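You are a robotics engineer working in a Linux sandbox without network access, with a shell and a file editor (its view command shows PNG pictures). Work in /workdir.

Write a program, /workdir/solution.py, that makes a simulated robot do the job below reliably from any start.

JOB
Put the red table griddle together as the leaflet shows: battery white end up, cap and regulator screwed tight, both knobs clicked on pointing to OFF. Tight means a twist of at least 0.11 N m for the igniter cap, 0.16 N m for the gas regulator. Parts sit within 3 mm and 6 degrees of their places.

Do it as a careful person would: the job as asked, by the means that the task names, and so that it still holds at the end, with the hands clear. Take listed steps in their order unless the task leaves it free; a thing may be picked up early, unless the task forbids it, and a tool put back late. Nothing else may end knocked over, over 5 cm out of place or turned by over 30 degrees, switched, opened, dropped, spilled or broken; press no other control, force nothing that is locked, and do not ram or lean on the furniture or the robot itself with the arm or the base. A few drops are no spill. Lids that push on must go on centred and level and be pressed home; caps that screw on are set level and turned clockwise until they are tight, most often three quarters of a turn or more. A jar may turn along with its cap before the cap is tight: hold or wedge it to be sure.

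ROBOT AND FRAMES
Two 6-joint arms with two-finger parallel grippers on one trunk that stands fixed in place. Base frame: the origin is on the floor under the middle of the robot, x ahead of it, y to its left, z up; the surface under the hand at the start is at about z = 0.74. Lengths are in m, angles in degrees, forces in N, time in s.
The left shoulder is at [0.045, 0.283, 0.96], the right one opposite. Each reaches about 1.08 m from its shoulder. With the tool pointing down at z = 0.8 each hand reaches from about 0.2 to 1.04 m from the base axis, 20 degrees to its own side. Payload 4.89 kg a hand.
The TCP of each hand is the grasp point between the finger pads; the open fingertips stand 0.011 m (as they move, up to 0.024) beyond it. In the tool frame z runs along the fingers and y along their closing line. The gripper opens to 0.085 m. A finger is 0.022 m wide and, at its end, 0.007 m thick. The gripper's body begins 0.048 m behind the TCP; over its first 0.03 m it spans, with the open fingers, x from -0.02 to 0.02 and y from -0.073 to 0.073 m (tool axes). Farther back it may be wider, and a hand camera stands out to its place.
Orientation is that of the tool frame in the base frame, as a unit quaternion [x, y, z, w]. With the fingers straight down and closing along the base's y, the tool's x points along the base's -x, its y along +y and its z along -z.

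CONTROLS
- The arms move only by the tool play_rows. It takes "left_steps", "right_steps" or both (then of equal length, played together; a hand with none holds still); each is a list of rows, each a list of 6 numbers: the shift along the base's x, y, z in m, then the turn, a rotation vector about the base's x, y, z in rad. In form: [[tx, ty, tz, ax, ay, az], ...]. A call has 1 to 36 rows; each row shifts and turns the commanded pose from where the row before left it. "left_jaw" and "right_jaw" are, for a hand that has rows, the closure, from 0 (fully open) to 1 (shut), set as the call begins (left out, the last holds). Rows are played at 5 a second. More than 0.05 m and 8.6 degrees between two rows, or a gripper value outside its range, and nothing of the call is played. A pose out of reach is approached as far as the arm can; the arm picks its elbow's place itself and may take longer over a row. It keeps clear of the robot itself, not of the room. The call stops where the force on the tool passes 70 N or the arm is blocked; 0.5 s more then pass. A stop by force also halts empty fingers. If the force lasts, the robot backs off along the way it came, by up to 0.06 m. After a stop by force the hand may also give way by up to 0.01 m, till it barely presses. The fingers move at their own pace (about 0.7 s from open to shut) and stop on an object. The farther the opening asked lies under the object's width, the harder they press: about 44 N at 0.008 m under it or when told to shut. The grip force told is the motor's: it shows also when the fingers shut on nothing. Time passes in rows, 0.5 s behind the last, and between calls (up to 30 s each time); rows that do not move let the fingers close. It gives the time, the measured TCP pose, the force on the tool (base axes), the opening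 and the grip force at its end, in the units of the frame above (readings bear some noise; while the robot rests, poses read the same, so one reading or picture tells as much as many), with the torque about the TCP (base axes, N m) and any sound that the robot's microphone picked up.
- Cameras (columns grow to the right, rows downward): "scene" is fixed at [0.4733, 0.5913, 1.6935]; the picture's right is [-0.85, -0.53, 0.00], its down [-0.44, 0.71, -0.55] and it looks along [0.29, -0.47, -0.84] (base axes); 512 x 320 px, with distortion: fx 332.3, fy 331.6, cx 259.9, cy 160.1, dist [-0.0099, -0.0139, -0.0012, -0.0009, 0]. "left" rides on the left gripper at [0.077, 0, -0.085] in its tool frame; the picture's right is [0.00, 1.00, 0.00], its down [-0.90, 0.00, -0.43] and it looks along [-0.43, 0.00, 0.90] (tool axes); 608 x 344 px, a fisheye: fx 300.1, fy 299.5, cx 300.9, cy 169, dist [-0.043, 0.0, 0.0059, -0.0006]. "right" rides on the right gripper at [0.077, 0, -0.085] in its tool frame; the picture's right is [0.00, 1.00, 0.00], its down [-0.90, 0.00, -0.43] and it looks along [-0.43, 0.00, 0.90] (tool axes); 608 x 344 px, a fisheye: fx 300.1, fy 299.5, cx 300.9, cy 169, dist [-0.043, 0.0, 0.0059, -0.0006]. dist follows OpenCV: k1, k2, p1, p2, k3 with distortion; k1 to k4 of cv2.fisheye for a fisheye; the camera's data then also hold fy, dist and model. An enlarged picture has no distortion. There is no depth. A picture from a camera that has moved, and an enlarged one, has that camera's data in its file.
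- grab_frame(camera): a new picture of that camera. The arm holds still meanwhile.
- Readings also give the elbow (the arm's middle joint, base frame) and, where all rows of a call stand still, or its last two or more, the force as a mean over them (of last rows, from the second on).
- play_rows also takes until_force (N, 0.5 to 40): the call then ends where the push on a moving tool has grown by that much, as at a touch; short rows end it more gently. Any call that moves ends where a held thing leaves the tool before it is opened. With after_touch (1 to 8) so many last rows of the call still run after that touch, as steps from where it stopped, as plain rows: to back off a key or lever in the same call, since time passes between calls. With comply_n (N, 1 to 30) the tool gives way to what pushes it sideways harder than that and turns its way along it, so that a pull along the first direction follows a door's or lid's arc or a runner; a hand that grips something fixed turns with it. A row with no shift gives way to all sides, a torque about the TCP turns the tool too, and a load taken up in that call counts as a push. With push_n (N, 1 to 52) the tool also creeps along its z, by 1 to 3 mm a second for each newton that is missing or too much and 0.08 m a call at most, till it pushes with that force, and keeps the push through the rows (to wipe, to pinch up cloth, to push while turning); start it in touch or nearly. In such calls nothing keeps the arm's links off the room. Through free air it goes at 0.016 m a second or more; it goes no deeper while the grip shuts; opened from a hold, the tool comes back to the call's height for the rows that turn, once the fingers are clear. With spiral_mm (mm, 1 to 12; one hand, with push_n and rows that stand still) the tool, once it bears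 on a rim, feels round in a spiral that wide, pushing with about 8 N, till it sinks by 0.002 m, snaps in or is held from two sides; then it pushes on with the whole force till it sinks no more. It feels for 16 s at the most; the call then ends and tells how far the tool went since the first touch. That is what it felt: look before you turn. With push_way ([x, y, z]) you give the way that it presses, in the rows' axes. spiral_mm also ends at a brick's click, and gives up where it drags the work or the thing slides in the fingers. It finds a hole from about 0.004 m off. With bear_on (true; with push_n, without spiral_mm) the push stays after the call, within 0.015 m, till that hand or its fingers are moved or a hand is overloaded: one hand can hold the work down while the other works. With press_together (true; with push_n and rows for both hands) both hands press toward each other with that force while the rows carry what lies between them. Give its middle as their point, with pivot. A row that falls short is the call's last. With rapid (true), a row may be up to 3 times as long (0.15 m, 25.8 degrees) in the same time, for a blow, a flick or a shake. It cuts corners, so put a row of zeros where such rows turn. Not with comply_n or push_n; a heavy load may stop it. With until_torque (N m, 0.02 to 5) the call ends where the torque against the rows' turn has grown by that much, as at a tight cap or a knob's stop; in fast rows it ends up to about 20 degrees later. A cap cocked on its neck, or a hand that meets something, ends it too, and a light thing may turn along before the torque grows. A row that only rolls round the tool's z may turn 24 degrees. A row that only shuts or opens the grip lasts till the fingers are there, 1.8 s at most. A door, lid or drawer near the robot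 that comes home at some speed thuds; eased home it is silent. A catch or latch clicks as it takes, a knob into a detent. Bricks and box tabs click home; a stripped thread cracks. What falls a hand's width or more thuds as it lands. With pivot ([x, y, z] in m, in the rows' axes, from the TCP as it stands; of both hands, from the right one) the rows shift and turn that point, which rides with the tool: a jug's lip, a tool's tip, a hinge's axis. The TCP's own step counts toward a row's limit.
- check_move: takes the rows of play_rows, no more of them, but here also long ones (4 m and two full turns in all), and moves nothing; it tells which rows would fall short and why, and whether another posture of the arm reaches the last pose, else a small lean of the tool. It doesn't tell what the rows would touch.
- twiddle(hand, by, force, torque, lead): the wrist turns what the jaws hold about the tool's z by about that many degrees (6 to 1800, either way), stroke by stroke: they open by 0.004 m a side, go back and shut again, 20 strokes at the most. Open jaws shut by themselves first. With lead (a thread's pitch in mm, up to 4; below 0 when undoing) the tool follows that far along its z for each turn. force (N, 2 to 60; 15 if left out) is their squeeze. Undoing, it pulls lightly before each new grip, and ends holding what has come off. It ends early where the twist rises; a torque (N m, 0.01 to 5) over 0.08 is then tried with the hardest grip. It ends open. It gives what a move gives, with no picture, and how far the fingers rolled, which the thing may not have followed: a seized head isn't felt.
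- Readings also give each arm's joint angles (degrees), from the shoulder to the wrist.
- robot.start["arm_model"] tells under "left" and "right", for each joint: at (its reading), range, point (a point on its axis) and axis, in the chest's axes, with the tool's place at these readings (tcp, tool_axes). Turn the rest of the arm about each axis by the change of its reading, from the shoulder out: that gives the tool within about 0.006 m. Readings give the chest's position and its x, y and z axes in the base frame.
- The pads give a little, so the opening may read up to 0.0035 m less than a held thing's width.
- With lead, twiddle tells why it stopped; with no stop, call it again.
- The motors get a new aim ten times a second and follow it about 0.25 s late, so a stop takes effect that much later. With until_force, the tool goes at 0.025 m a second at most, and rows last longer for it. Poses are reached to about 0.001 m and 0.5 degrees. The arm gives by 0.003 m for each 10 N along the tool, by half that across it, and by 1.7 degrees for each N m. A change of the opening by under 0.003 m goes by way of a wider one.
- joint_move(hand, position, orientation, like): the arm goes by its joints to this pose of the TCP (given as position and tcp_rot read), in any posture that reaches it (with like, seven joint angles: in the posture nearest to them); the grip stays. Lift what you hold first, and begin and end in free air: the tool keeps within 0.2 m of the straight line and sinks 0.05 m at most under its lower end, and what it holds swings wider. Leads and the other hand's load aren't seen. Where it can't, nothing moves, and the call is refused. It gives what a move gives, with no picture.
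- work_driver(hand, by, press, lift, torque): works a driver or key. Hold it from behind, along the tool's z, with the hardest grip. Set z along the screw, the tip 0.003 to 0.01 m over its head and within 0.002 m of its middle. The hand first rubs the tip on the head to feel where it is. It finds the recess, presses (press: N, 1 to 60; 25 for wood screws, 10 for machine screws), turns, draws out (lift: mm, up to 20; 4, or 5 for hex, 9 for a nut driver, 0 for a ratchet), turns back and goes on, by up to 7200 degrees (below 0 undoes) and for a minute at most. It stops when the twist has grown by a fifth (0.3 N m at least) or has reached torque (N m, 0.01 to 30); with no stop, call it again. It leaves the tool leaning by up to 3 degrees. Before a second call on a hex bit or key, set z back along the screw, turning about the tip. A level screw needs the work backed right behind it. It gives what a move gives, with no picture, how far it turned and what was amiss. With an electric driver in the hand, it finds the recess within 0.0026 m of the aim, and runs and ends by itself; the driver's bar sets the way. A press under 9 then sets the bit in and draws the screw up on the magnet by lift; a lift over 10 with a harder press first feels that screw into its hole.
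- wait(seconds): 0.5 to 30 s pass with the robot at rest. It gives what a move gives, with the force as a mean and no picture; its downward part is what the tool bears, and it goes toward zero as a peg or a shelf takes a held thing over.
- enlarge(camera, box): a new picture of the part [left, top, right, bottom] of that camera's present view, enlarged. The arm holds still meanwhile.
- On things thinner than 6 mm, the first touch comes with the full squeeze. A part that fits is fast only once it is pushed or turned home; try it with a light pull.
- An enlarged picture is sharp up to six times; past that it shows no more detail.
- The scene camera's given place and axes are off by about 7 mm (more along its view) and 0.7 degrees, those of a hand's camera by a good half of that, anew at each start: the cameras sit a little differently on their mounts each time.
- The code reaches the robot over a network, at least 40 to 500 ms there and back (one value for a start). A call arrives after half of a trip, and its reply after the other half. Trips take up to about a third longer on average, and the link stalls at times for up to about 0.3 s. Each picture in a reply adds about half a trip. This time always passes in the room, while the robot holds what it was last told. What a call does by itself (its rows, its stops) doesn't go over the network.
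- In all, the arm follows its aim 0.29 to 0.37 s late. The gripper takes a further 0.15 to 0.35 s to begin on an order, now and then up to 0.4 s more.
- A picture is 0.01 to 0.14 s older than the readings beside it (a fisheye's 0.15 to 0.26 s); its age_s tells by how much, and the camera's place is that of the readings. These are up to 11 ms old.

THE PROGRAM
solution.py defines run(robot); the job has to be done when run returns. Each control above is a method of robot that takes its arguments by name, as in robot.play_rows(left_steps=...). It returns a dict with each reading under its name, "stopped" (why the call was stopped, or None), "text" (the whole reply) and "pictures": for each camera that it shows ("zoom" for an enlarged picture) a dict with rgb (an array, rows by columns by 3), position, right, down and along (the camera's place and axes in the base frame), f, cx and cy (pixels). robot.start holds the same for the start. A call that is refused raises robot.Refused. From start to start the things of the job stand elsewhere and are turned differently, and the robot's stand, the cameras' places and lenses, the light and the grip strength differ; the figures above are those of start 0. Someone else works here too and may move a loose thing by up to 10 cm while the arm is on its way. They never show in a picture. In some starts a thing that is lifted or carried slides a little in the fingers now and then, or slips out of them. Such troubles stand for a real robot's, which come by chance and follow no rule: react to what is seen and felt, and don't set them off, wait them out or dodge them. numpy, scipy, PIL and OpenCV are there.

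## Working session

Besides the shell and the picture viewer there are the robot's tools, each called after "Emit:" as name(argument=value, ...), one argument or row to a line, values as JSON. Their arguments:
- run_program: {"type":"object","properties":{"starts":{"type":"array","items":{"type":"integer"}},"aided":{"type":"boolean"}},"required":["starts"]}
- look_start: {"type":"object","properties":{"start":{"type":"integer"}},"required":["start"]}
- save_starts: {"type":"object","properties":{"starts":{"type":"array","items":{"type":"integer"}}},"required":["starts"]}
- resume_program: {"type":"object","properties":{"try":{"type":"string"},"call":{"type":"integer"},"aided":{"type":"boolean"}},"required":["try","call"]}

Start 0 reads:
clock: 0.0
left_position: [0.5088, 0.2353, 1.052]
left_tcp_rot: [0.0, 1.0, 0.0, 0.0]
left_wrist_force: [-0.7, -0.2, 0.6]
left_moment: [-0.02, 0.03, 0.01]
left_gripper_width: 0.0852
left_gripper_force: 0.0
left_joint angles: [6.3, -2.0, 0.0, 105.4, 103.4, 90.0, 6.3]
left_elbow: [0.045, 0.4167, 1.3857]
right_position: [0.6967, -0.3463, 1.0136]
right_tcp_rot: [0.0, 1.0, -0.002, 0.001]
right_wrist_force: [0.3, -0.4, 0.0]
right_moment: [-0.01, -0.02, 0.0]
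right_gripper_width: 0.0853
right_gripper_force: 0.1
right_joint angles: [-5.4, 20.4, 0.0, 84.8, 105.3, 90.2, -5.4]
right_elbow: [0.2057, -0.4256, 1.3558]
chest position: [0.0001, 0.0001, 0.9599]
chest axes: [[1.0, -0.0004, 0.0], [0.0004, 1.0, 0.0], [0.0, 0.0, 1.0]]
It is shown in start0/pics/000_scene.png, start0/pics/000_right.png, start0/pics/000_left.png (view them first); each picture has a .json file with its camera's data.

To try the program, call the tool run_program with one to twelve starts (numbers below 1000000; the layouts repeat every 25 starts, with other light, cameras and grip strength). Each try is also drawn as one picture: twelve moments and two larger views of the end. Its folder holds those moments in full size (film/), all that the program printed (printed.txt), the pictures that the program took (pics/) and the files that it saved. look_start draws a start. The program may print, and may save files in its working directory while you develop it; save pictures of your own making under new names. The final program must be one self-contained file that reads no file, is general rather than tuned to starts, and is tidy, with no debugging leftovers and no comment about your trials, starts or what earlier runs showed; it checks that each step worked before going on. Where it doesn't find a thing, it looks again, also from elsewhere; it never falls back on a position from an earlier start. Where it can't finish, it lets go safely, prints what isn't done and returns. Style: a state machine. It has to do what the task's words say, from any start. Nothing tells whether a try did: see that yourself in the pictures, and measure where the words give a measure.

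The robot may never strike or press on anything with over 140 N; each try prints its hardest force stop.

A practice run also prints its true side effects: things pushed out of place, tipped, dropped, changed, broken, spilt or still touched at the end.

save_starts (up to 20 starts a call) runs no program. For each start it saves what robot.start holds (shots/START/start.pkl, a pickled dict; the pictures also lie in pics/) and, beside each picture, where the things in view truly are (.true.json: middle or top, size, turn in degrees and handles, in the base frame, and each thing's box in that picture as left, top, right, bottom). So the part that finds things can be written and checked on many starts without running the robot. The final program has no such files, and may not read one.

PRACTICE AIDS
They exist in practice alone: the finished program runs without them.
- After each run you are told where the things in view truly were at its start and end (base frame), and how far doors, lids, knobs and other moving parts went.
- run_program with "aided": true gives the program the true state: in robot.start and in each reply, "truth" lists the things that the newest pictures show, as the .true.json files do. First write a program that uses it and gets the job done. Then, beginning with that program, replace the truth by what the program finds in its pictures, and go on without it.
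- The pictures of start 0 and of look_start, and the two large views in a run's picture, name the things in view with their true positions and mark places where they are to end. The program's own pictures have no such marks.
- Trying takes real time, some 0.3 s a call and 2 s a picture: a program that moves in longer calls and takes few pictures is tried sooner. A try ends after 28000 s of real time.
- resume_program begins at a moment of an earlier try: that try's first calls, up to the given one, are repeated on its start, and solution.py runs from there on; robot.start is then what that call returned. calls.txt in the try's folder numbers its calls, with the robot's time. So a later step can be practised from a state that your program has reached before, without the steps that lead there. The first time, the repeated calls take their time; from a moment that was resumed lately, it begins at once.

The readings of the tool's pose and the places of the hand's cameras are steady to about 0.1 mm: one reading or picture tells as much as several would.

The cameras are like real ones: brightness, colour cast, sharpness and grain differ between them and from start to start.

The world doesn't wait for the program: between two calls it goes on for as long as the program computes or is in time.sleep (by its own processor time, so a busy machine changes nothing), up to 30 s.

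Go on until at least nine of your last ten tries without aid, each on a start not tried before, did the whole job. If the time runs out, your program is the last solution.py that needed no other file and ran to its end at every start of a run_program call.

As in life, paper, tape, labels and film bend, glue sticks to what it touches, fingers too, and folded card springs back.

```bash
cd /workdir; ls -laR . | head -50; cat start0/pics/*.json; nproc; free -g; python3 -V
```

```text
.:
total 16
drwxr-xr-x  4 agent agent 4096 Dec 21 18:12 .
drwxr-xr-x 22 root  root  4096 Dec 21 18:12 ..
drwxr-xr-x  2 agent agent 4096 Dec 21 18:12 pics
drwxr-xr-x  3 agent agent 4096 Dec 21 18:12 start0

./pics:
total 8
drwxr-xr-x 2 agent agent 4096 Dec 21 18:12 .
drwxr-xr-x 4 agent agent 4096 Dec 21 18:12 ..

./start0:
total 12
drwxr-xr-x 3 agent agent 4096 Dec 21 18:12 .
drwxr-xr-x 4 agent agent 4096 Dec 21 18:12 ..
drwxr-xr-x 2 agent agent 4096 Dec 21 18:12 pics

./start0/pics:
total 800
drwxr-xr-x 2 agent agent   4096 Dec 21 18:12 .
drwxr-xr-x 3 agent agent   4096 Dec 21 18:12 ..
-rw-r--r-- 1 agent agent    268 Jan  1  1970 000_left.json
-rw-r--r-- 1 agent agent 259975 Jan  1  1970 000_left.png
-rw-r--r-- 1 agent agent    270 Jan  1  1970 000_right.json
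-rw-r--r-- 1 agent agent 295112 Jan  1  1970 000_right.png
-rw-r--r-- 1 agent agent    279 Jan  1  1970 000_scene.json
-rw-r--r-- 1 agent agent 233971 Jan  1  1970 000_scene.png
{"position": [0.432, 0.2345, 1.1371], "right": [0.0013, 1.0, 0.0001], "down": [0.9023, -0.0013, 0.4311], "along": [0.4311, -0.0005, -0.9023], "f": 300.1, "cx": 300.9, "cy": 169.0, "fy": 299.5, "dist": [-0.043, 0.0, 0.0059, -0.0006], "model": "fisheye", "age_s": 0.231}{"position": [0.6207, -0.3451, 1.0981], "right": [0.0008, 1.0, -0.0031], "down": [0.9015, 0.0006, 0.4327], "along": [0.4328, -0.0031, -0.9015], "f": 300.1, "cx": 300.9, "cy": 169.0, "fy": 299.5, "dist": [-0.043, 0.0, 0.0059, -0.0006], "model": "fisheye", "age_s": 0.253}{"position": [0.4733, 0.5913, 1.6935], "right": [-0.8505, -0.526, 0.0], "down": [-0.4396, 0.7109, -0.5489], "along": [0.2887, -0.4668, -0.8359], "f": 332.3, "cx": 259.9, "cy": 160.1, "fy": 331.6, "dist": [-0.0099, -0.0139, -0.0012, -0.0009, 0], "model": "radial", "age_s": 0.066}2
               total        used        free      shared  buff/cache   available
Mem:               3           0           3           0           0           3
Swap:              0           0           0
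Python 3.13.15
```

View /workdir/start0/pics/000_scene.png

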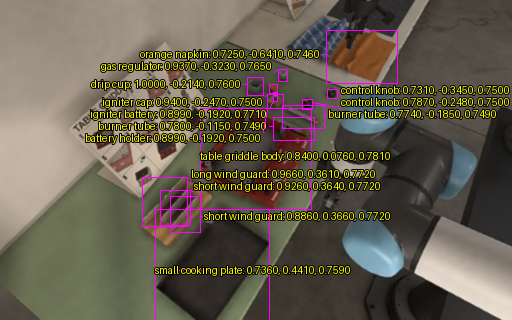

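View /workdir/start0/pics/000_right.png

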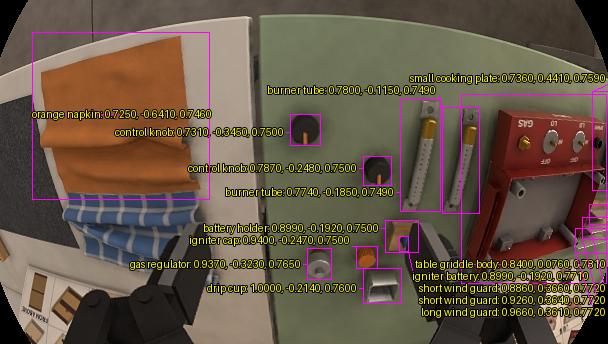

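View /workdir/start0/pics/000_left.png

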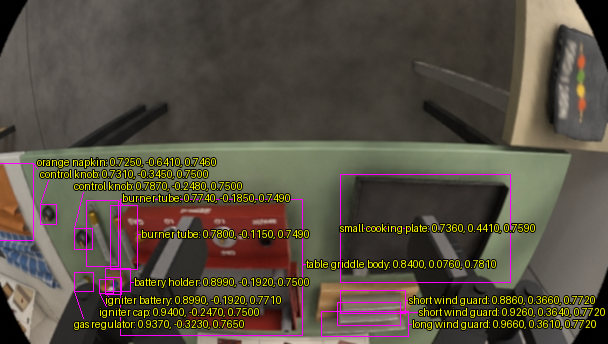

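Emit:
save_starts(
  starts=[0,1,2,3,4,5,6,7,8,9,10,11],
)

```text
shots/0: start.pkl, pics/000_scene.true.json, pics/000_right.true.json, pics/000_left.true.json
shots/1: start.pkl, pics/000_scene.true.json, pics/000_right.true.json, pics/000_left.true.json
shots/2: start.pkl, pics/000_scene.true.json, pics/000_right.true.json, pics/000_left.true.json
shots/3: start.pkl, pics/000_scene.true.json, pics/000_right.true.json, pics/000_left.true.json
shots/4: start.pkl, pics/000_scene.true.json, pics/000_right.true.json, pics/000_left.true.json
shots/5: start.pkl, pics/000_scene.true.json, pics/000_right.true.json, pics/000_left.true.json
shots/6: start.pkl, pics/000_scene.true.json, pics/000_right.true.json, pics/000_left.true.json
shots/7: start.pkl, pics/000_scene.true.json, pics/000_right.true.json, pics/000_left.true.json
shots/8: start.pkl, pics/000_scene.true.json, pics/000_right.true.json, pics/000_left.true.json
shots/9: start.pkl, pics/000_scene.true.json, pics/000_right.true.json, pics/000_left.true.json
shots/10: start.pkl, pics/000_scene.true.json, pics/000_right.true.json, pics/000_left.true.json
shots/11: start.pkl, pics/000_scene.true.json, pics/000_right.true.json, pics/000_left.true.json
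```

Emit:
look_start(
  start=1,
)

```text
clock: 0.0
left_position: [0.5243, 0.1984, 1.1027]
left_tcp_rot: [0.0, 1.0, 0.0, 0.0]
left_wrist_force: [0.0, -0.1, 0.5]
left_moment: [0.01, 0.0, -0.01]
left_gripper_width: 0.0854
left_gripper_force: 0.1
left_joint angles: [10.4, 0.9, 0.0, 95.0, 95.9, 90.0, 10.4]
left_elbow: [0.0655, 0.4095, 1.3867]
right_position: [0.6207, -0.2686, 1.0754]
right_tcp_rot: [0.0, 1.0, 0.0, 0.0]
right_wrist_force: [0.4, 0.0, -0.3]
right_moment: [0.01, 0.0, -0.03]
right_gripper_width: 0.0853
right_gripper_force: 0.1
right_joint angles: [1.8, 10.6, 0.0, 88.3, 98.9, 90.0, 1.8]
right_elbow: [0.1345, -0.4121, 1.3782]
chest position: [-0.0001, 0.0001, 0.9601]
chest axes: [[1.0, -0.0004, 0.0], [0.0004, 1.0, 0.0], [0.0, 0.0, 1.0]]
pictures: runs/002_start1/pics/000_scene.png, runs/002_start1/pics/000_right.png, runs/002_start1/pics/000_left.png
```

```bash
cd /workdir; ls shots/0/pics; cat shots/0/pics/000_scene.true.json; echo; python3 -c "
import pickle
s=pickle.load(open('shots/0/start.pkl','rb'))
for k,v in s.items():
    if k=='pictures':
        for c,p in v.items(): print(c,{a:(b if a!='rgb' else b.shape) for a,b in p.items()})
    else: print(k,repr(v))
"; pip list 2>/dev/null; which gcc g++ cc
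```

```text
000_left.json
000_left.png
000_left.true.json
000_right.json
000_right.png
000_right.true.json
000_scene.json
000_scene.png
000_scene.true.json
{"time_s": 0.0, "things": [{"name": "table griddle body", "centre": [0.84, 0.076, 0.781], "size": [0.302, 0.316, 0.082], "yaw": -87.0, "tilt": 0, "foot_top_z": [0.74, 0.822], "box": [200, 108, 311, 209]}, {"name": "burner tube", "centre": [0.78, -0.115, 0.749], "size": [0.024, 0.166, 0.018], "yaw": -90.0, "tilt": 0, "foot_top_z": [0.74, 0.758], "box": [273, 117, 314, 140]}, {"name": "burner tube", "centre": [0.774, -0.185, 0.749], "size": [0.024, 0.166, 0.018], "yaw": -92.0, "tilt": 0, "foot_top_z": [0.74, 0.758], "box": [282, 105, 324, 128]}, {"name": "igniter battery", "centre": [0.899, -0.192, 0.771], "size": [0.014, 0.014, 0.05], "yaw": -94.0, "tilt": 0, "foot_top_z": [0.746, 0.796], "box": [273, 92, 277, 101]}, {"name": "short wind guard", "centre": [0.886, 0.366, 0.772], "size": [0.12, 0.003, 0.052], "yaw": -93.0, "tilt": 0, "foot_top_z": [0.746, 0.798], "box": [170, 196, 200, 232]}, {"name": "short wind guard", "centre": [0.926, 0.364, 0.772], "size": [0.12, 0.003, 0.052], "yaw": -93.0, "tilt": 0, "foot_top_z": [0.746, 0.798], "box": [160, 190, 190, 225]}, {"name": "long wind guard", "centre": [0.966, 0.361, 0.772], "size": [0.18, 0.003, 0.052], "yaw": -93.0, "tilt": 0, "foot_top_z": [0.746, 0.798], "box": [142, 177, 187, 226]}, {"name": "drip cup", "centre": [1.0, -0.214, 0.76], "size": [0.052, 0.046, 0.04], "yaw": -90.0, "tilt": 0, "foot_top_z": [0.74, 0.78], "box": [247, 77, 263, 95]}, {"name": "small cooking plate", "centre": [0.736, 0.441, 0.759], "size": [0.276, 0.202, 0.038], "yaw": -93.0, "tilt": 0, "foot_top_z": [0.74, 0.778], "box": [155, 209, 269, 326]}, {"name": "control knob", "centre": [0.787, -0.248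, 0.75], "size": [0.036, 0.034, 0.02], "yaw": -86.0, "tilt": 0, "foot_top_z": [0.74, 0.76], "box": [302, 99, 312, 109]}, {"name": "control knob", "centre": [0.731, -0.345, 0.75], "size": [0.036, 0.034, 0.02], "yaw": -88.0, "tilt": 0, "foot_top_z": [0.74, 0.76], "box": [327, 89, 337, 98]}, {"name": "igniter cap", "centre": [0.94, -0.247, 0.75], "size": [0.028, 0.028, 0.021], "yaw": -98.0, "tilt": 0, "foot_top_z": [0.74, 0.761], "box": [269, 84, 277, 93]}, {"name": "gas regulator", "centre": [0.937, -0.323, 0.765], "size": [0.036, 0.036, 0.05], "yaw": -85.0, "tilt": 0, "foot_top_z": [0.74, 0.79], "box": [278, 69, 287, 81]}, {"name": "battery holder", "centre": [0.899, -0.192, 0.75], "size": [0.044, 0.044, 0.02], "yaw": -94.0, "tilt": 0, "foot_top_z": [0.74, 0.76], "box": [267, 94, 283, 108]}, {"name": "orange napkin", "centre": [0.725, -0.641, 0.746], "corners": [[0.612, -0.777, 0.741], [0.835, -0.783, 0.743], [0.821, -0.493, 0.741], [0.606, -0.498, 0.741]], "top_z": 0.77, "box": [326, 30, 397, 83]}]}
stopped None
text 'clock: 0.0\nleft_position: [0.5088, 0.2353, 1.052]\nleft_tcp_rot: [0.0, 1.0, 0.0, 0.0]\nleft_wrist_force: [-0.7, -0.2, 0.6]\nleft_moment: [-0.02, 0.03, 0.01]\nleft_gripper_width: 0.0852\nleft_gripper_force: 0.0\nleft_joint angles: [6.3, -2.0, 0.0, 105.4, 103.4, 90.0, 6.3]\nleft_elbow: [0.045, 0.4167, 1.3857]\nright_position: [0.6967, -0.3463, 1.0136]\nright_tcp_rot: [0.0, 1.0, -0.002, 0.001]\nright_wrist_force: [0.3, -0.4, 0.0]\nright_moment: [-0.01, -0.02, 0.0]\nright_gripper_width: 0.0853\nright_gripper_force: 0.1\nright_joint angles: [-5.4, 20.4, 0.0, 84.8, 105.3, 90.2, -5.4]\nright_elbow: [0.2057, -0.4256, 1.3558]\nchest position: [0.0001, 0.0001, 0.9599]\nchest axes: [[1.0, -0.0004, 0.0], [0.0004, 1.0, 0.0], [0.0, 0.0, 1.0]]'
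clock 0.0
left_position [0.5088, 0.2353, 1.052]
left_tcp_rot [0.0, 1.0, 0.0, 0.0]
left_wrist_force [-0.7, -0.2, 0.6]
left_moment [-0.02, 0.03, 0.01]
left_gripper_width 0.0852
left_gripper_force 0.0
left_joint angles [6.3, -2.0, 0.0, 105.4, 103.4, 90.0, 6.3]
left_elbow [0.045, 0.4167, 1.3857]
right_position [0.6967, -0.3463, 1.0136]
right_tcp_rot [0.0, 1.0, -0.002, 0.001]
right_wrist_force [0.3, -0.4, 0.0]
right_moment [-0.01, -0.02, 0.0]
right_gripper_width 0.0853
right_gripper_force 0.1
right_joint angles [-5.4, 20.4, 0.0, 84.8, 105.3, 90.2, -5.4]
right_elbow [0.2057, -0.4256, 1.3558]
chest position [0.0001, 0.0001, 0.9599]
chest axes [[1.0, -0.0004, 0.0], [0.0004, 1.0, 0.0], [0.0, 0.0, 1.0]]
scene {'position': array([0.4733, 0.5913, 1.6935]), 'right': array([-0.8505, -0.526 ,  0.    ]), 'down': array([-0.4396,  0.7109, -0.5489]), 'along': array([ 0.2887, -0.4668, -0.8359]), 'f': 332.3, 'cx': 259.9, 'cy': 160.1, 'fy': 331.6, 'dist': array([-0.0099, -0.0139, -0.0012, -0.0009,  0.    ]), 'model': 'radial', 'age_s': 0.066, 'rgb': (320, 512, 3)}
right {'position': array([ 0.6207, -0.3451,  1.0981]), 'right': array([ 8.0e-04,  1.0e+00, -3.1e-03]), 'down': array([9.015e-01, 6.000e-04, 4.327e-01]), 'along': array([ 0.4328, -0.0031, -0.9015]), 'f': 300.1, 'cx': 300.9, 'cy': 169.0, 'fy': 299.5, 'dist': array([-0.043 ,  0.    ,  0.0059, -0.0006]), 'model': 'fisheye', 'age_s': 0.253, 'rgb': (344, 608, 3)}
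left {'position': array([0.432 , 0.2345, 1.1371]), 'right': array([1.3e-03, 1.0e+00, 1.0e-04]), 'down': array([ 0.9023, -0.0013,  0.4311]), 'along': array([ 4.311e-01, -5.000e-04, -9.023e-01]), 'f': 300.1, 'cx': 300.9, 'cy': 169.0, 'fy': 299.5, 'dist': array([-0.043 ,  0.    ,  0.0059, -0.0006]), 'model': 'fisheye', 'age_s': 0.231, 'rgb': (344, 608, 3)}
arm_model {'left': {'at': [6.31, -2.04, 0.0, 105.4, 103.37, 90.0, 6.29], 'range': [[-170.0, 170.0], [-95.0, 112.0], [0.0, 0.0], [2.0, 164.0], [-66.0, 273.0], [-170.0, 170.0], [-175.0, 175.0]], 'point': [[0.06, 0.42, 0.0], [0.0448, 0.2828, 0.0], [0.0448, 0.2828, 0.0], [0.0442, 0.4147, 0.4247], [0.4233, 0.3728, 0.3341], [0.4093, 0.2465, 0.3341], [0.5087, 0.2355, 0.2341]], 'axis': [[0.0, 0.0, -1.0], [0.11, 0.9939, 0.0], [0.0, 0.0, 0.0], [0.11, 0.9939, 0.0], [-0.11, -0.9939, 0.0], [0.9939, -0.11, 0.0], [0.0, 0.0, 1.0]], 'slides': [False, False, False, False, False, False, False], 'tcp': [0.5087, 0.2355, 0.0921], 'tool_axes': [[-1.0, 0.0004, 0.0], [0.0004, 1.0, 0.0], [0.0, 0.0, -1.0]]}, 'right': {'at': [-5.38, 20.41, 0.0, 84.8, 105.32, 90.17, -5.39], 'range': [[-170.0, 170.0], [-95.0, 112.0], [0.0, 0.0], [2.0, 164.0], [-66.0, 273.0], [-170.0, 170.0], [-175.0, 175.0]], 'point': [[0.06, -0.42, 0.0], [0.0729, -0.2826, 0.0], [0.0729, -0.2826, 0.0], [0.2083, -0.4269, 0.3983], [0.5849, -0.4624, 0.2954], [0.5968, -0.3359, 0.2954], [0.6965, -0.3456, 0.1956]], 'axis': [[0.0, 0.0, 1.0], [0.0937, 0.9956, 0.0], [0.0, 0.0, 0.0], [0.0937, 0.9956, 0.0], [-0.0937, -0.9956, 0.0], [-0.9956, 0.0937, -0.0019], [0.0016, -0.0032, -1.0]], 'slides': [False, False, False, False, False, False, False], 'tcp': [0.6967, -0.3461, 0.0536], 'tool_axes': [[-1.0, -0.0002, -0.0016], [-0.0002, 1.0, -0.0032], [0.0016, -0.0032, -1.0]]}}which: no gcc in (/usr/local/sbin:/usr/local/bin:/usr/sbin:/usr/bin:/sbin:/bin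)
which: no g++ in (/usr/local/sbin:/usr/local/bin:/usr/sbin:/usr/bin:/sbin:/bin)
which: no cc in (/usr/local/sbin:/usr/local/bin:/usr/sbin:/usr/bin:/sbin:/bin)
```

View /workdir/runs/002_start1/pics/000_scene.png

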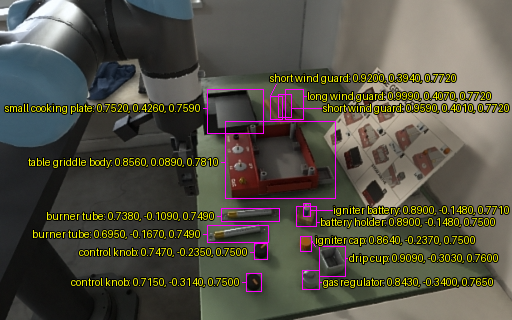

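```bash
cd /workdir; mkdir -p dev; cat > dev/mont.py <<'E'
import sys,cv2,numpy as np
def mont(files,out,cols=3,scale=1.0,label=True):
    ims=[cv2.imread(f) if isinstance(f,str) else f for f in files]
    ims=[cv2.resize(i,None,fx=scale,fy=scale,interpolation=cv2.INTER_CUBIC) for i in ims]
    h=max(i.shape[0] for i in ims); w=max(i.shape[1] for i in ims)
    rows=(len(ims)+cols-1)//cols
    o=np.zeros((rows*h,cols*w,3),np.uint8)
    for k,i in enumerate(ims):
        if label and isinstance(files[k],str): cv2.putText(i,files[k][-30:],(3,12),0,0.4,(0,255,255),1)
        o[k//cols*h:k//cols*h+i.shape[0],k%cols*w:k%cols*w+i.shape[1]]=i
    cv2.imwrite(out,o)
if __name__=='__main__':
    mont(sys.argv[4:],sys.argv[1],int(sys.argv[2]),float(sys.argv[3]))
E
python3 dev/mont.py dev/m.png 3 1 $(for i in 0 1 2 3 4 5 6 7 8 9 10 11; do echo shots/$i/pics/000_scene.png; done)
python3 - <<'E'
import json,glob
for i in range(12):
    th={}
    for c in ['scene','left','right']:
        for t in json.load(open(f'shots/{i}/pics/000_{c}.true.json'))['things']:
            th[(t['name'],tuple(t['centre']))]=t
    print(i,json.load(open(f'shots/{i}/pics/000_scene.json'))['position'])
    for k,t in th.items(): print('   ',t['name'],t['centre'],t.get('size'),t.get('yaw'))
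E
python3 -c "import cv2,scipy,numpy;print(cv2.__version__,scipy.__version__,numpy.__version__)"; python3 -c "import matplotlib"; python3 -c "import torch"; python3 -c "import sklearn"
```

```text
0 [0.4733, 0.5913, 1.6935]
    table griddle body [0.84, 0.076, 0.781] [0.302, 0.316, 0.082] -87.0
    burner tube [0.78, -0.115, 0.749] [0.024, 0.166, 0.018] -90.0
    burner tube [0.774, -0.185, 0.749] [0.024, 0.166, 0.018] -92.0
    igniter battery [0.899, -0.192, 0.771] [0.014, 0.014, 0.05] -94.0
    short wind guard [0.886, 0.366, 0.772] [0.12, 0.003, 0.052] -93.0
    short wind guard [0.926, 0.364, 0.772] [0.12, 0.003, 0.052] -93.0
    long wind guard [0.966, 0.361, 0.772] [0.18, 0.003, 0.052] -93.0
    drip cup [1.0, -0.214, 0.76] [0.052, 0.046, 0.04] -90.0
    small cooking plate [0.736, 0.441, 0.759] [0.276, 0.202, 0.038] -93.0
    control knob [0.787, -0.248, 0.75] [0.036, 0.034, 0.02] -86.0
    control knob [0.731, -0.345, 0.75] [0.036, 0.034, 0.02] -88.0
    igniter cap [0.94, -0.247, 0.75] [0.028, 0.028, 0.021] -98.0
    gas regulator [0.937, -0.323, 0.765] [0.036, 0.036, 0.05] -85.0
    battery holder [0.899, -0.192, 0.75] [0.044, 0.044, 0.02] -94.0
    orange napkin [0.725, -0.641, 0.746] None None
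1 [0.6627, -0.6793, 1.4364]
    table griddle body [0.856, 0.089, 0.781] [0.302, 0.316, 0.082] -92.0
    burner tube [0.738, -0.109, 0.749] [0.024, 0.166, 0.018] -94.0
    burner tube [0.695, -0.167, 0.749] [0.024, 0.166, 0.018] -89.0
    igniter battery [0.89, -0.148, 0.771] [0.014, 0.014, 0.05] -122.0
    short wind guard [0.92, 0.394, 0.772] [0.12, 0.003, 0.052] -81.0
    short wind guard [0.959, 0.401, 0.772] [0.12, 0.003, 0.052] -81.0
    long wind guard [0.999, 0.407, 0.772] [0.18, 0.003, 0.052] -81.0
    drip cup [0.909, -0.303, 0.76] [0.052, 0.046, 0.04] -84.0
    small cooking plate [0.752, 0.426, 0.759] [0.276, 0.202, 0.038] -89.0
    control knob [0.747, -0.235, 0.75] [0.036, 0.034, 0.02] -56.0
    control knob [0.715, -0.314, 0.75] [0.036, 0.034, 0.02] -154.0
    igniter cap [0.864, -0.237, 0.75] [0.028, 0.028, 0.021] -62.0
    gas regulator [0.843, -0.34, 0.765] [0.036, 0.036, 0.05] -73.0
    battery holder [0.89, -0.148, 0.75] [0.044, 0.044, 0.02] -122.0
2 [0.5941, -0.6761, 1.45]
    table griddle body [0.875, 0.084, 0.781] [0.302, 0.316, 0.082] -88.0
    burner tube [0.774, -0.122, 0.749] [0.024, 0.166, 0.018] -94.0
    burner tube [0.69, -0.175, 0.749] [0.024, 0.166, 0.018] -90.0
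    igniter battery [0.929, -0.148, 0.771] [0.014, 0.014, 0.05] -93.0
    short wind guard [0.93, 0.368, 0.772] [0.12, 0.003, 0.052] -80.0
    short wind guard [0.969, 0.375, 0.772] [0.12, 0.003, 0.052] -80.0
    long wind guard [1.009, 0.382, 0.772] [0.18, 0.003, 0.052] -80.0
    drip cup [1.016, -0.238, 0.76] [0.052, 0.046, 0.04] -59.0
    small cooking plate [0.743, 0.463, 0.759] [0.276, 0.202, 0.038] -92.0
    control knob [0.751, -0.231, 0.75] [0.036, 0.034, 0.02] -48.0
    control knob [0.676, -0.289, 0.75] [0.036, 0.034, 0.02] -137.0
    igniter cap [0.91, -0.229, 0.75] [0.028, 0.028, 0.021] -88.0
    gas regulator [0.847, -0.36, 0.765] [0.036, 0.036, 0.05] -89.0
    guard block [0.969, 0.375, 0.75] [0.2, 0.11, 0.02] -80.0
3 [0.4828, 0.8503, 1.4535]
    table griddle body [0.859, 0.101, 0.781] [0.302, 0.316, 0.082] -87.0
    burner tube [0.727, -0.089, 0.749] [0.024, 0.166, 0.018] -87.0
    burner tube [0.72, -0.152, 0.749] [0.024, 0.166, 0.018] -93.0
    igniter battery [0.901, -0.153, 0.771] [0.014, 0.014, 0.05] -66.0
    short wind guard [0.938, 0.428, 0.772] [0.12, 0.003, 0.052] -96.0
    short wind guard [0.978, 0.424, 0.772] [0.12, 0.003, 0.052] -96.0
    long wind guard [1.018, 0.42, 0.772] [0.18, 0.003, 0.052] -96.0
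    drip cup [1.023, -0.165, 0.76] [0.052, 0.046, 0.04] -100.0
    small cooking plate [0.735, 0.428, 0.759] [0.276, 0.202, 0.038] -97.0
    control knob [0.693, -0.213, 0.75] [0.036, 0.034, 0.02] -56.0
    control knob [0.774, -0.351, 0.75] [0.036, 0.034, 0.02] -113.0
    igniter cap [0.758, -0.267, 0.75] [0.028, 0.028, 0.021] -115.0
    gas regulator [0.867, -0.345, 0.765] [0.036, 0.036, 0.05] -95.0
    battery holder [0.901, -0.153, 0.75] [0.044, 0.044, 0.02] -66.0
4 [0.5687, -0.6069, 1.5547]
    table griddle body [0.779, 0.079, 0.781] [0.302, 0.316, 0.082] -87.0
    burner tube [0.804, -0.118, 0.749] [0.024, 0.166, 0.018] -94.0
    burner tube [0.74, -0.182, 0.749] [0.024, 0.166, 0.018] -90.0
    igniter battery [0.94, -0.173, 0.771] [0.014, 0.014, 0.05] -90.0
    short wind guard [0.92, 0.435, 0.772] [0.12, 0.003, 0.052] -106.0
    short wind guard [0.958, 0.424, 0.772] [0.12, 0.003, 0.052] -106.0
    long wind guard [0.996, 0.413, 0.772] [0.18, 0.003, 0.052] -106.0
    drip cup [0.976, -0.279, 0.76] [0.052, 0.046, 0.04] -109.0
    small cooking plate [0.748, 0.407, 0.759] [0.276, 0.202, 0.038] -89.0
    control knob [0.674, -0.261, 0.75] [0.036, 0.034, 0.02] -69.0
    control knob [0.735, -0.33, 0.75] [0.036, 0.034, 0.02] -85.0
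    igniter cap [0.872, -0.171, 0.75] [0.028, 0.028, 0.021] -69.0
    gas regulator [0.897, -0.312, 0.765] [0.036, 0.036, 0.05] -97.0
5 [0.0964, 0.9044, 2.264]
    table griddle body [0.799, 0.092, 0.781] [0.302, 0.316, 0.082] -91.0
    burner tube [0.763, -0.119, 0.749] [0.024, 0.166, 0.018] -89.0
    burner tube [0.758, -0.172, 0.749] [0.024, 0.166, 0.018] -89.0
    igniter battery [0.907, -0.187, 0.771] [0.014, 0.014, 0.05] -94.0
    short wind guard [0.922, 0.411, 0.772] [0.12, 0.003, 0.052] -103.0
    short wind guard [0.961, 0.403, 0.772] [0.12, 0.003, 0.052] -103.0
    long wind guard [1.001, 0.394, 0.772] [0.18, 0.003, 0.052] -103.0
    drip cup [0.999, -0.168, 0.76] [0.052, 0.046, 0.04] -73.0
    small cooking plate [0.74, 0.437, 0.759] [0.276, 0.202, 0.038] -92.0
    control knob [0.755, -0.24, 0.75] [0.036, 0.034, 0.02] -38.0
    control knob [0.643, -0.231, 0.75] [0.036, 0.034, 0.02] -110.0
    igniter cap [0.848, -0.24, 0.75] [0.028, 0.028, 0.021] -113.0
    gas regulator [0.862, -0.324, 0.765] [0.036, 0.036, 0.05] -107.0
    battery holder [0.907, -0.187, 0.75] [0.044, 0.044, 0.02] -94.0
6 [0.4483, 0.8949, 1.3871]
    table griddle body [0.882, 0.077, 0.781] [0.302, 0.316, 0.082] -89.0
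    burner tube [0.784, -0.111, 0.749] [0.024, 0.166, 0.018] -94.0
    burner tube [0.703, -0.165, 0.749] [0.024, 0.166, 0.018] -91.0
    igniter battery [0.919, -0.153, 0.771] [0.014, 0.014, 0.05] -71.0
    short wind guard [0.946, 0.4, 0.772] [0.12, 0.003, 0.052] -86.0
    short wind guard [0.986, 0.403, 0.772] [0.12, 0.003, 0.052] -86.0
    long wind guard [1.026, 0.406, 0.772] [0.18, 0.003, 0.052] -86.0
    drip cup [0.921, -0.227, 0.76] [0.052, 0.046, 0.04] -92.0
    small cooking plate [0.749, 0.431, 0.759] [0.276, 0.202, 0.038] -88.0
    control knob [0.65, -0.25, 0.75] [0.036, 0.034, 0.02] -91.0
    control knob [0.709, -0.356, 0.75] [0.036, 0.034, 0.02] -122.0
    igniter cap [0.823, -0.182, 0.75] [0.028, 0.028, 0.021] -111.0
    gas regulator [0.843, -0.34, 0.765] [0.036, 0.036, 0.05] -117.0
    orange napkin [0.725, -0.641, 0.746] None None
    battery holder [0.919, -0.153, 0.75] [0.044, 0.044, 0.02] -71.0
    blue tea towel [0.922, -0.641, 0.749] None None
7 [0.4461, 0.8752, 1.4023]
    table griddle body [0.81, 0.092, 0.781] [0.302, 0.316, 0.082] -91.0
    burner tube [0.738, -0.124, 0.749] [0.024, 0.166, 0.018] -88.0
    burner tube [0.747, -0.169, 0.749] [0.024, 0.166, 0.018] -90.0
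    igniter battery [0.893, -0.109, 0.771] [0.014, 0.014, 0.05] -101.0
    short wind guard [0.896, 0.438, 0.772] [0.12, 0.003, 0.052] -87.0
    short wind guard [0.936, 0.44, 0.772] [0.12, 0.003, 0.052] -87.0
    long wind guard [0.976, 0.442, 0.772] [0.18, 0.003, 0.052] -87.0
    drip cup [0.983, -0.269, 0.76] [0.052, 0.046, 0.04] -71.0
    small cooking plate [0.727, 0.44, 0.759] [0.276, 0.202, 0.038] -91.0
    control knob [0.778, -0.251, 0.75] [0.036, 0.034, 0.02] -43.0
    control knob [0.657, -0.265, 0.75] [0.036, 0.034, 0.02] -135.0
    igniter cap [0.894, -0.194, 0.75] [0.028, 0.028, 0.021] -109.0
    gas regulator [0.903, -0.351, 0.765] [0.036, 0.036, 0.05] -78.0
8 [0.0813, 0.9202, 2.3029]
    table griddle body [0.791, 0.079, 0.781] [0.302, 0.316, 0.082] -96.0
    burner tube [0.756, -0.119, 0.749] [0.024, 0.166, 0.018] -92.0
    burner tube [0.775, -0.177, 0.749] [0.024, 0.166, 0.018] -84.0
    igniter battery [0.92, -0.18, 0.771] [0.014, 0.014, 0.05] -89.0
    short wind guard [0.927, 0.394, 0.772] [0.12, 0.003, 0.052] -82.0
    short wind guard [0.966, 0.399, 0.772] [0.12, 0.003, 0.052] -82.0
    long wind guard [1.006, 0.404, 0.772] [0.18, 0.003, 0.052] -82.0
    drip cup [0.983, -0.261, 0.76] [0.052, 0.046, 0.04] -102.0
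    small cooking plate [0.722, 0.449, 0.759] [0.276, 0.202, 0.038] -96.0
    control knob [0.649, -0.255, 0.75] [0.036, 0.034, 0.02] -40.0
    control knob [0.761, -0.344, 0.75] [0.036, 0.034, 0.02] -143.0
    igniter cap [0.775, -0.276, 0.75] [0.028, 0.028, 0.021] -70.0
    gas regulator [0.867, -0.307, 0.765] [0.036, 0.036, 0.05] -89.0
9 [0.4315, -0.3969, 1.7053]
    table griddle body [0.8, 0.104, 0.781] [0.302, 0.316, 0.082] -92.0
    burner tube [0.788, -0.109, 0.749] [0.024, 0.166, 0.018] -88.0
    burner tube [0.799, -0.16, 0.749] [0.024, 0.166, 0.018] -87.0
    igniter battery [0.935, -0.112, 0.771] [0.014, 0.014, 0.05] -100.0
    short wind guard [0.882, 0.432, 0.772] [0.12, 0.003, 0.052] -81.0
    short wind guard [0.922, 0.438, 0.772] [0.12, 0.003, 0.052] -81.0
    long wind guard [0.961, 0.445, 0.772] [0.18, 0.003, 0.052] -81.0
    drip cup [0.937, -0.237, 0.76] [0.052, 0.046, 0.04] -105.0
    small cooking plate [0.727, 0.443, 0.759] [0.276, 0.202, 0.038] -93.0
    control knob [0.663, -0.201, 0.75] [0.036, 0.034, 0.02] -60.0
    control knob [0.662, -0.267, 0.75] [0.036, 0.034, 0.02] -148.0
    igniter cap [0.836, -0.285, 0.75] [0.028, 0.028, 0.021] -89.0
    gas regulator [0.87, -0.355, 0.765] [0.036, 0.036, 0.05] -118.0
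    orange napkin [0.725, -0.641, 0.746] None None
10 [0.4124, 0.9693, 1.829]
    table griddle body [0.868, 0.082, 0.781] [0.302, 0.316, 0.082] -97.0
    burner tube [0.775, -0.124, 0.749] [0.024, 0.166, 0.018] -85.0
    burner tube [0.758, -0.187, 0.749] [0.024, 0.166, 0.018] -94.0
    igniter battery [0.938, -0.172, 0.771] [0.014, 0.014, 0.05] -77.0
    short wind guard [0.879, 0.408, 0.772] [0.12, 0.003, 0.052] -96.0
    short wind guard [0.919, 0.404, 0.772] [0.12, 0.003, 0.052] -96.0
    long wind guard [0.958, 0.399, 0.772] [0.18, 0.003, 0.052] -96.0
    drip cup [1.015, -0.188, 0.76] [0.052, 0.046, 0.04] -117.0
    small cooking plate [0.725, 0.439, 0.759] [0.276, 0.202, 0.038] -95.0
    control knob [0.771, -0.244, 0.75] [0.036, 0.034, 0.02] -63.0
    control knob [0.707, -0.338, 0.75] [0.036, 0.034, 0.02] -122.0
    igniter cap [0.89, -0.252, 0.75] [0.028, 0.028, 0.021] -74.0
    gas regulator [0.837, -0.359, 0.765] [0.036, 0.036, 0.05] -86.0
    orange napkin [0.725, -0.641, 0.746] None None
    battery holder [0.938, -0.172, 0.75] [0.044, 0.044, 0.02] -77.0
    blue tea towel [0.922, -0.641, 0.749] None None
11 [0.5005, -0.3539, 1.7085]
    table griddle body [0.812, 0.082, 0.781] [0.302, 0.316, 0.082] -91.0
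    burner tube [0.712, -0.123, 0.749] [0.024, 0.166, 0.018] -95.0
    burner tube [0.755, -0.181, 0.749] [0.024, 0.166, 0.018] -88.0
    igniter battery [0.915, -0.128, 0.771] [0.014, 0.014, 0.05] -85.0
    short wind guard [0.926, 0.385, 0.772] [0.12, 0.003, 0.052] -95.0
    short wind guard [0.966, 0.381, 0.772] [0.12, 0.003, 0.052] -95.0
    long wind guard [1.005, 0.377, 0.772] [0.18, 0.003, 0.052] -95.0
    drip cup [0.995, -0.27, 0.76] [0.052, 0.046, 0.04] -54.0
    small cooking plate [0.728, 0.454, 0.759] [0.276, 0.202, 0.038] -85.0
    control knob [0.734, -0.248, 0.75] [0.036, 0.034, 0.02] -45.0
    control knob [0.888, -0.302, 0.75] [0.036, 0.034, 0.02] -91.0
    igniter cap [0.792, -0.27, 0.75] [0.028, 0.028, 0.021] -105.0
    gas regulator [0.818, -0.331, 0.765] [0.036, 0.036, 0.05] -89.0
    guard block [0.966, 0.381, 0.75] [0.2, 0.11, 0.02] -95.0
4.12.0 1.16.1 2.3.5Traceback (most recent call last):
  File "<string>", line 1, in <module>
    import matplotlib
ModuleNotFoundError: No module named 'matplotlib'
Traceback (most recent call last):
  File "<string>", line 1, in <module>
    import torch
ModuleNotFoundError: No module named 'torch'
Traceback (most recent call last):
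  File "<string>", line 1, in <module>
    import sklearn
ModuleNotFoundError: No module named 'sklearn'
```

View /workdir/dev/m.png

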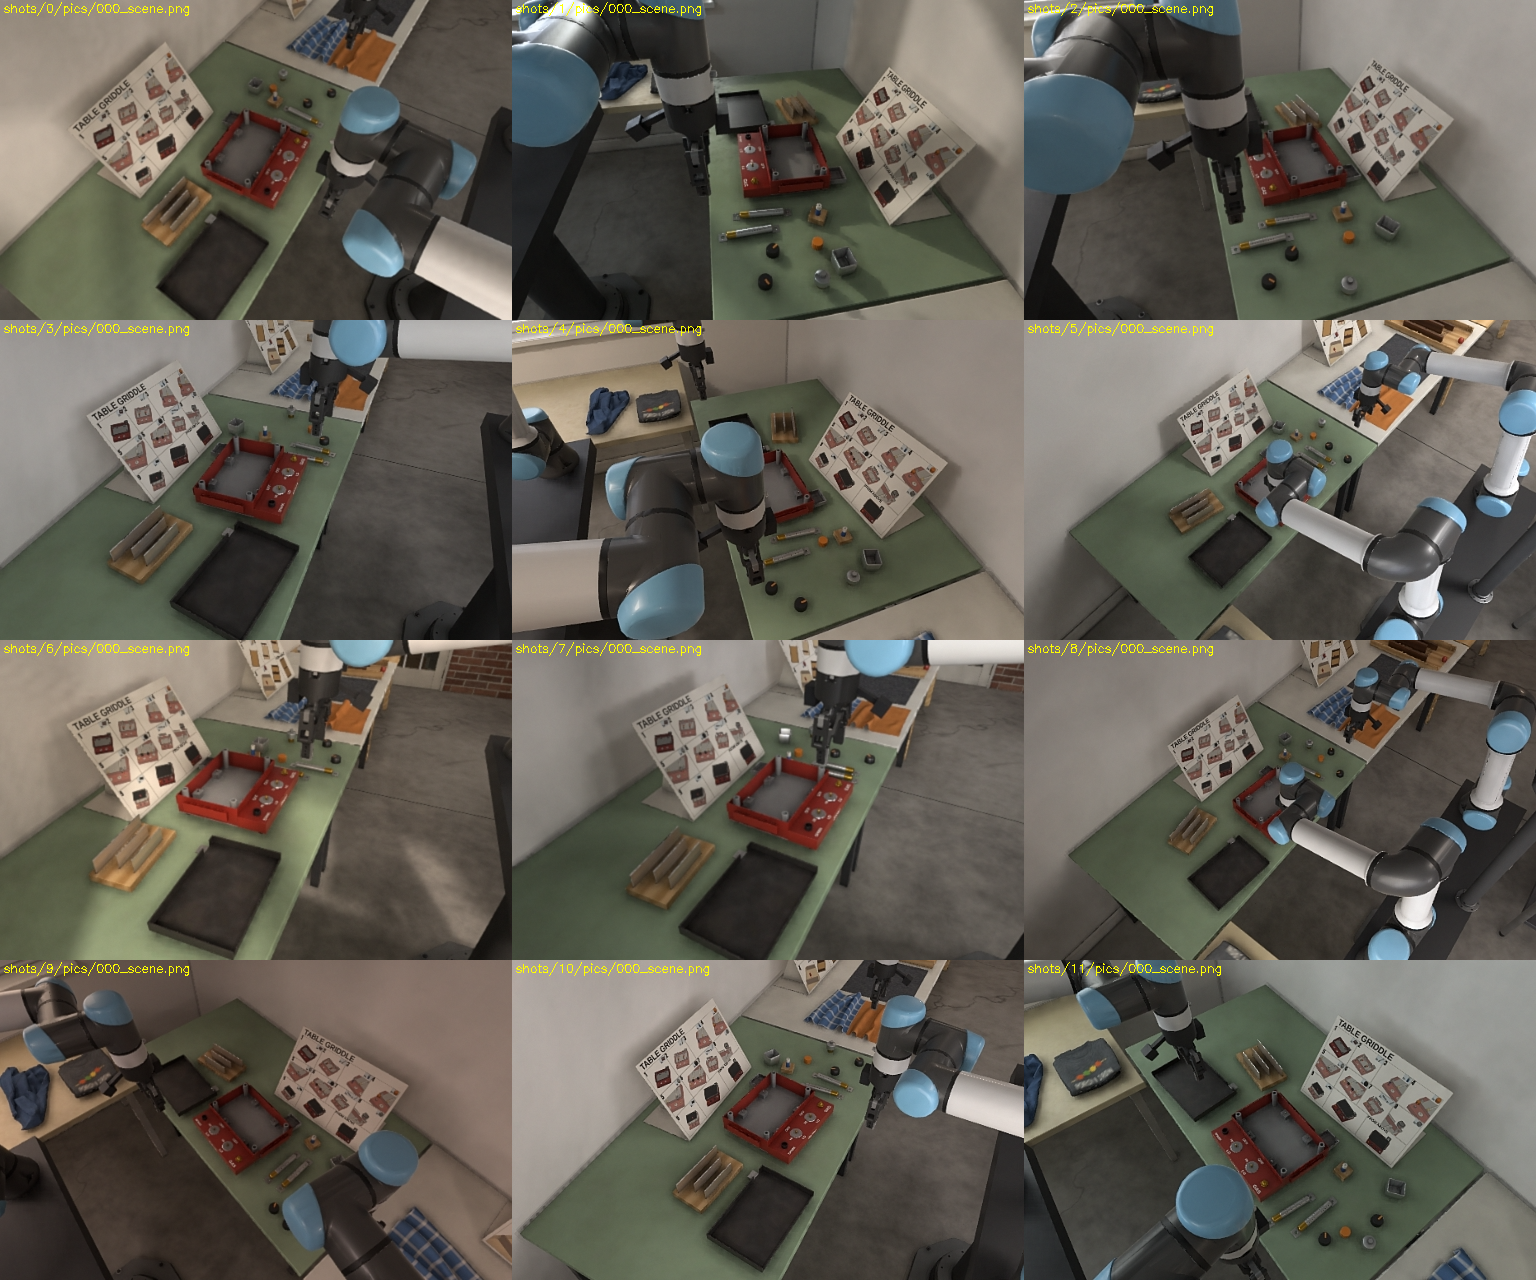

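```bash
cd /workdir; cat > dev/base.py <<'E'
import numpy as np, cv2, pickle
from scipy.spatial.transform import Rotation as Rot
DOWN=np.diag([-1.,1,-1])
def rz(d): return Rot.from_euler('z',d,degrees=True).as_matrix()
def ry(d): return Rot.from_euler('y',d,degrees=True).as_matrix()
def rx(d): return Rot.from_euler('x',d,degrees=True).as_matrix()
class Bot:
    def __init__(s,robot):
        s.r=robot; s.last=robot.start; s.n=0
    def pose(s,h):
        return np.array(s.last[h+'_position'],float), Rot.from_quat(s.last[h+'_tcp_rot']).as_matrix()
    def play(s,**k):
        s.last=s.r.play_rows(**k)
        if s.last['stopped']: print('STOP',s.last['stopped'])
        return s.last
    def go(s,h,p,R=None,jaw=None,step=0.04,**k):
        p0,R0=s.pose(h)
        if R is None: R=R0
        d=np.array(p)-p0; rv=Rot.from_matrix(R@R0.T).as_rotvec()
        n=int(max(1,np.ceil(np.linalg.norm(d)/step),np.ceil(np.degrees(np.linalg.norm(rv))/8)))
        row=list(map(float,np.r_[d,rv]/n))
        while n>0:
            m=min(n,36); n-=m
            a={h+'_steps':[row]*m}
            if jaw is not None: a[h+'_jaw']=jaw
            s.play(**a,**k)
        return s.last
    def save(s,name,pic,extra=None):
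        pickle.dump((pic,extra),open(name+'.pkl','wb'))
        cv2.imwrite(name+'.png',pic['rgb'][...,::-1])
    def grab(s,cam,name):
        r=s.r.grab_frame(camera=cam); s.save(name,r['pictures'][cam],{k:v for k,v in r.items() if k!='pictures'}); return r
    def zoom(s,cam,box,name):
        r=s.r.enlarge(camera=cam,box=[int(b) for b in box]); s.save(name,r['pictures']['zoom'],{k:v for k,v in r.items() if k!='pictures'}); return r
E
cat dev/base.py > solution.py; cat >> solution.py <<'E'
def run(robot):
    b=Bot(robot)
    print([m for m in dir(robot) if not m.startswith('_')])
    r=b.go('left',[0.85,0.08,1.08],ry(-30)@DOWN)
    print(r['text']); print(r.keys(), r['pictures'].keys())
    r=b.grab('left','leaf0'); print(r['text'])
    r=b.zoom('left',[150,50,450,300],'leaf1'); print(r['text']); print({k:v for k,v in r['pictures']['zoom'].items() if k!='rgb'},r['pictures']['zoom']['rgb'].shape)
    r=b.zoom('scene',[60,30,220,200],'leaf2'); print(r['text'])
    b.go('left',[0.78,0.08,1.05],DOWN)
    b.grab('left','body0')
E
```

```text
(no output)
```

Emit:
run_program(
  starts=[0],
  aided=true,
)

```text
start 0: the program ran to its end; ended at 8 s after 6 calls; force stops 0; side effects: none; picture: runs/003_start0/film.png
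truly, at the start (base frame, m): table griddle body middle [0.84, 0.076, 0.781], turned -87.0 degrees; burner tube middle [0.78, -0.115, 0.749], turned -90.0 degrees; burner tube middle [0.774, -0.185, 0.749], turned -92.0 degrees; igniter battery middle [0.899, -0.192, 0.771], turned -94.0 degrees; short wind guard middle [0.886, 0.366, 0.772], turned -93.0 degrees; short wind guard middle [0.926, 0.364, 0.772], turned -93.0 degrees; long wind guard middle [0.966, 0.361, 0.772], turned -93.0 degrees; drip cup middle [1.0, -0.214, 0.76], turned -90.0 degrees; small cooking plate middle [0.736, 0.441, 0.759], turned -93.0 degrees; control knob middle [0.787, -0.248, 0.75], turned -86.0 degrees; control knob middle [0.731, -0.345, 0.75], turned -88.0 degrees; igniter cap middle [0.94, -0.247, 0.75], turned -98.0 degrees; gas regulator middle [0.937, -0.323, 0.765], turned -85.0 degrees; battery holder middle [0.899, -0.192, 0.75], turned -94.0 degrees; orange napkin middle [0.725, -0.641, 0.746]
truly, at the end (base frame, m): table griddle body middle [0.84, 0.076, 0.781], turned -87.0 degrees; burner tube middle [0.78, -0.115, 0.749], turned -90.0 degrees; burner tube middle [0.774, -0.185, 0.749], turned -92.0 degrees; igniter battery middle [0.899, -0.192, 0.771], turned -94.0 degrees; short wind guard middle [0.886, 0.366, 0.772], turned -93.0 degrees; short wind guard middle [0.926, 0.364, 0.772], turned -93.0 degrees; long wind guard middle [0.966, 0.361, 0.772], turned -93.0 degrees; drip cup middle [1.0, -0.214, 0.76], turned -90.0 degrees; small cooking plate middle [0.736, 0.441, 0.759], turned -93.0 degrees; control knob middle [0.787, -0.248, 0.75], turned -86.0 degrees; control knob middle [0.731, -0.345, 0.75], turned -88.0 degrees; igniter cap middle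 [0.94, -0.247, 0.75], turned -98.0 degrees; gas regulator middle [0.937, -0.323, 0.765], turned -85.0 degrees; battery holder middle [0.899, -0.192, 0.75], turned -94.0 degrees; orange napkin middle [0.725, -0.641, 0.746]; guard block middle [0.926, 0.364, 0.75], turned -93.0 degrees
['Refused', 'start']
clock: 2.9
left_position: [0.8493, 0.0818, 1.079]
left_tcp_rot: [0.002, 0.966, -0.001, 0.257]
left_wrist_force: [0.4, 1.0, 0.1]
left_moment: [0.01, 0.01, -0.02]
left_gripper_width: 0.0852
left_gripper_force: 0.0
left_joint angles: [16.5, 38.0, 0.0, 60.0, 126.7, 98.0, 14.2]
left_elbow: [0.306, 0.3404, 1.2938]
right_position: [0.6967, -0.3465, 1.0136]
right_tcp_rot: [0.0, 1.0, -0.002, 0.001]
right_wrist_force: [-0.8, -0.1, 0.0]
right_moment: [0.03, 0.01, -0.03]
right_gripper_width: 0.0853
right_gripper_force: 0.0
right_joint angles: [-5.4, 20.4, 0.0, 84.8, 105.4, 90.2, -5.4]
right_elbow: [0.2057, -0.4256, 1.3558]
left joints allow a turn about the tool's z of: [190.0, -160.0]
chest position: [0.0002, 0.0, 0.9599]
chest axes: [[1.0, -0.0001, -0.0001], [0.0001, 1.0, 0.0001], [0.0001, -0.0001, 1.0]]
dict_keys(['stopped', 'text', 'clock', 'left_position', 'left_tcp_rot', 'left_wrist_force', 'left_moment', 'left_gripper_width', 'left_gripper_force', 'left_joint angles', 'left_elbow', 'right_position', 'right_tcp_rot', 'right_wrist_force', 'right_moment', 'right_gripper_width', 'right_gripper_force', 'right_joint angles', 'right_elbow', "left joints allow a turn about the tool's z of", 'chest position', 'chest axes', 'truth', 'pictures']) dict_keys([])
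taken
1.67 times; it has an f, cx and cy of its own
{'position': array([0.7406, 0.0818, 1.1144]), 'right': array([ 5.4e-03,  1.0e+00, -8.0e-04]), 'down': array([ 0.5656, -0.0023,  0.8247]), 'along': array([ 0.8247, -0.0049, -0.5656]), 'f': 502.4, 'cx': 306.1, 'cy': 289.6, 'age_s': 0.247} (608, 608, 3)
1.87 times; it has an f, cx and cy of its own
```

```bash
cd /workdir; ls -R runs/003_start0; cat runs/003_start0/calls.txt
```

```text
runs/003_start0:
body0.pkl
body0.png
calls.txt
film
film.png
leaf0.pkl
leaf0.png
leaf1.pkl
leaf1.png
leaf2.pkl
leaf2.png
pics
printed.txt
solution.py

runs/003_start0/film:
00_0s.png
01_0s.png
02_0s.png
03_7s.png
04_7s.png
05_7s.png
06_7s.png
07_7s.png
08_7s.png
09_8s.png
10_8s.png
11_8s.png

runs/003_start0/pics:
000_left.json
000_left.png
000_right.json
000_right.png
000_scene.json
000_scene.png
002_left.json
002_left.png
003_zoom.json
003_zoom.png
004_zoom.json
004_zoom.png
007_left.json
007_left.png
1 2.9 s play_rows
2 3.3 s grab_frame
3 4.0 s enlarge
4 4.7 s enlarge
5 6.8 s play_rows
6 7.2 s grab_frame
```

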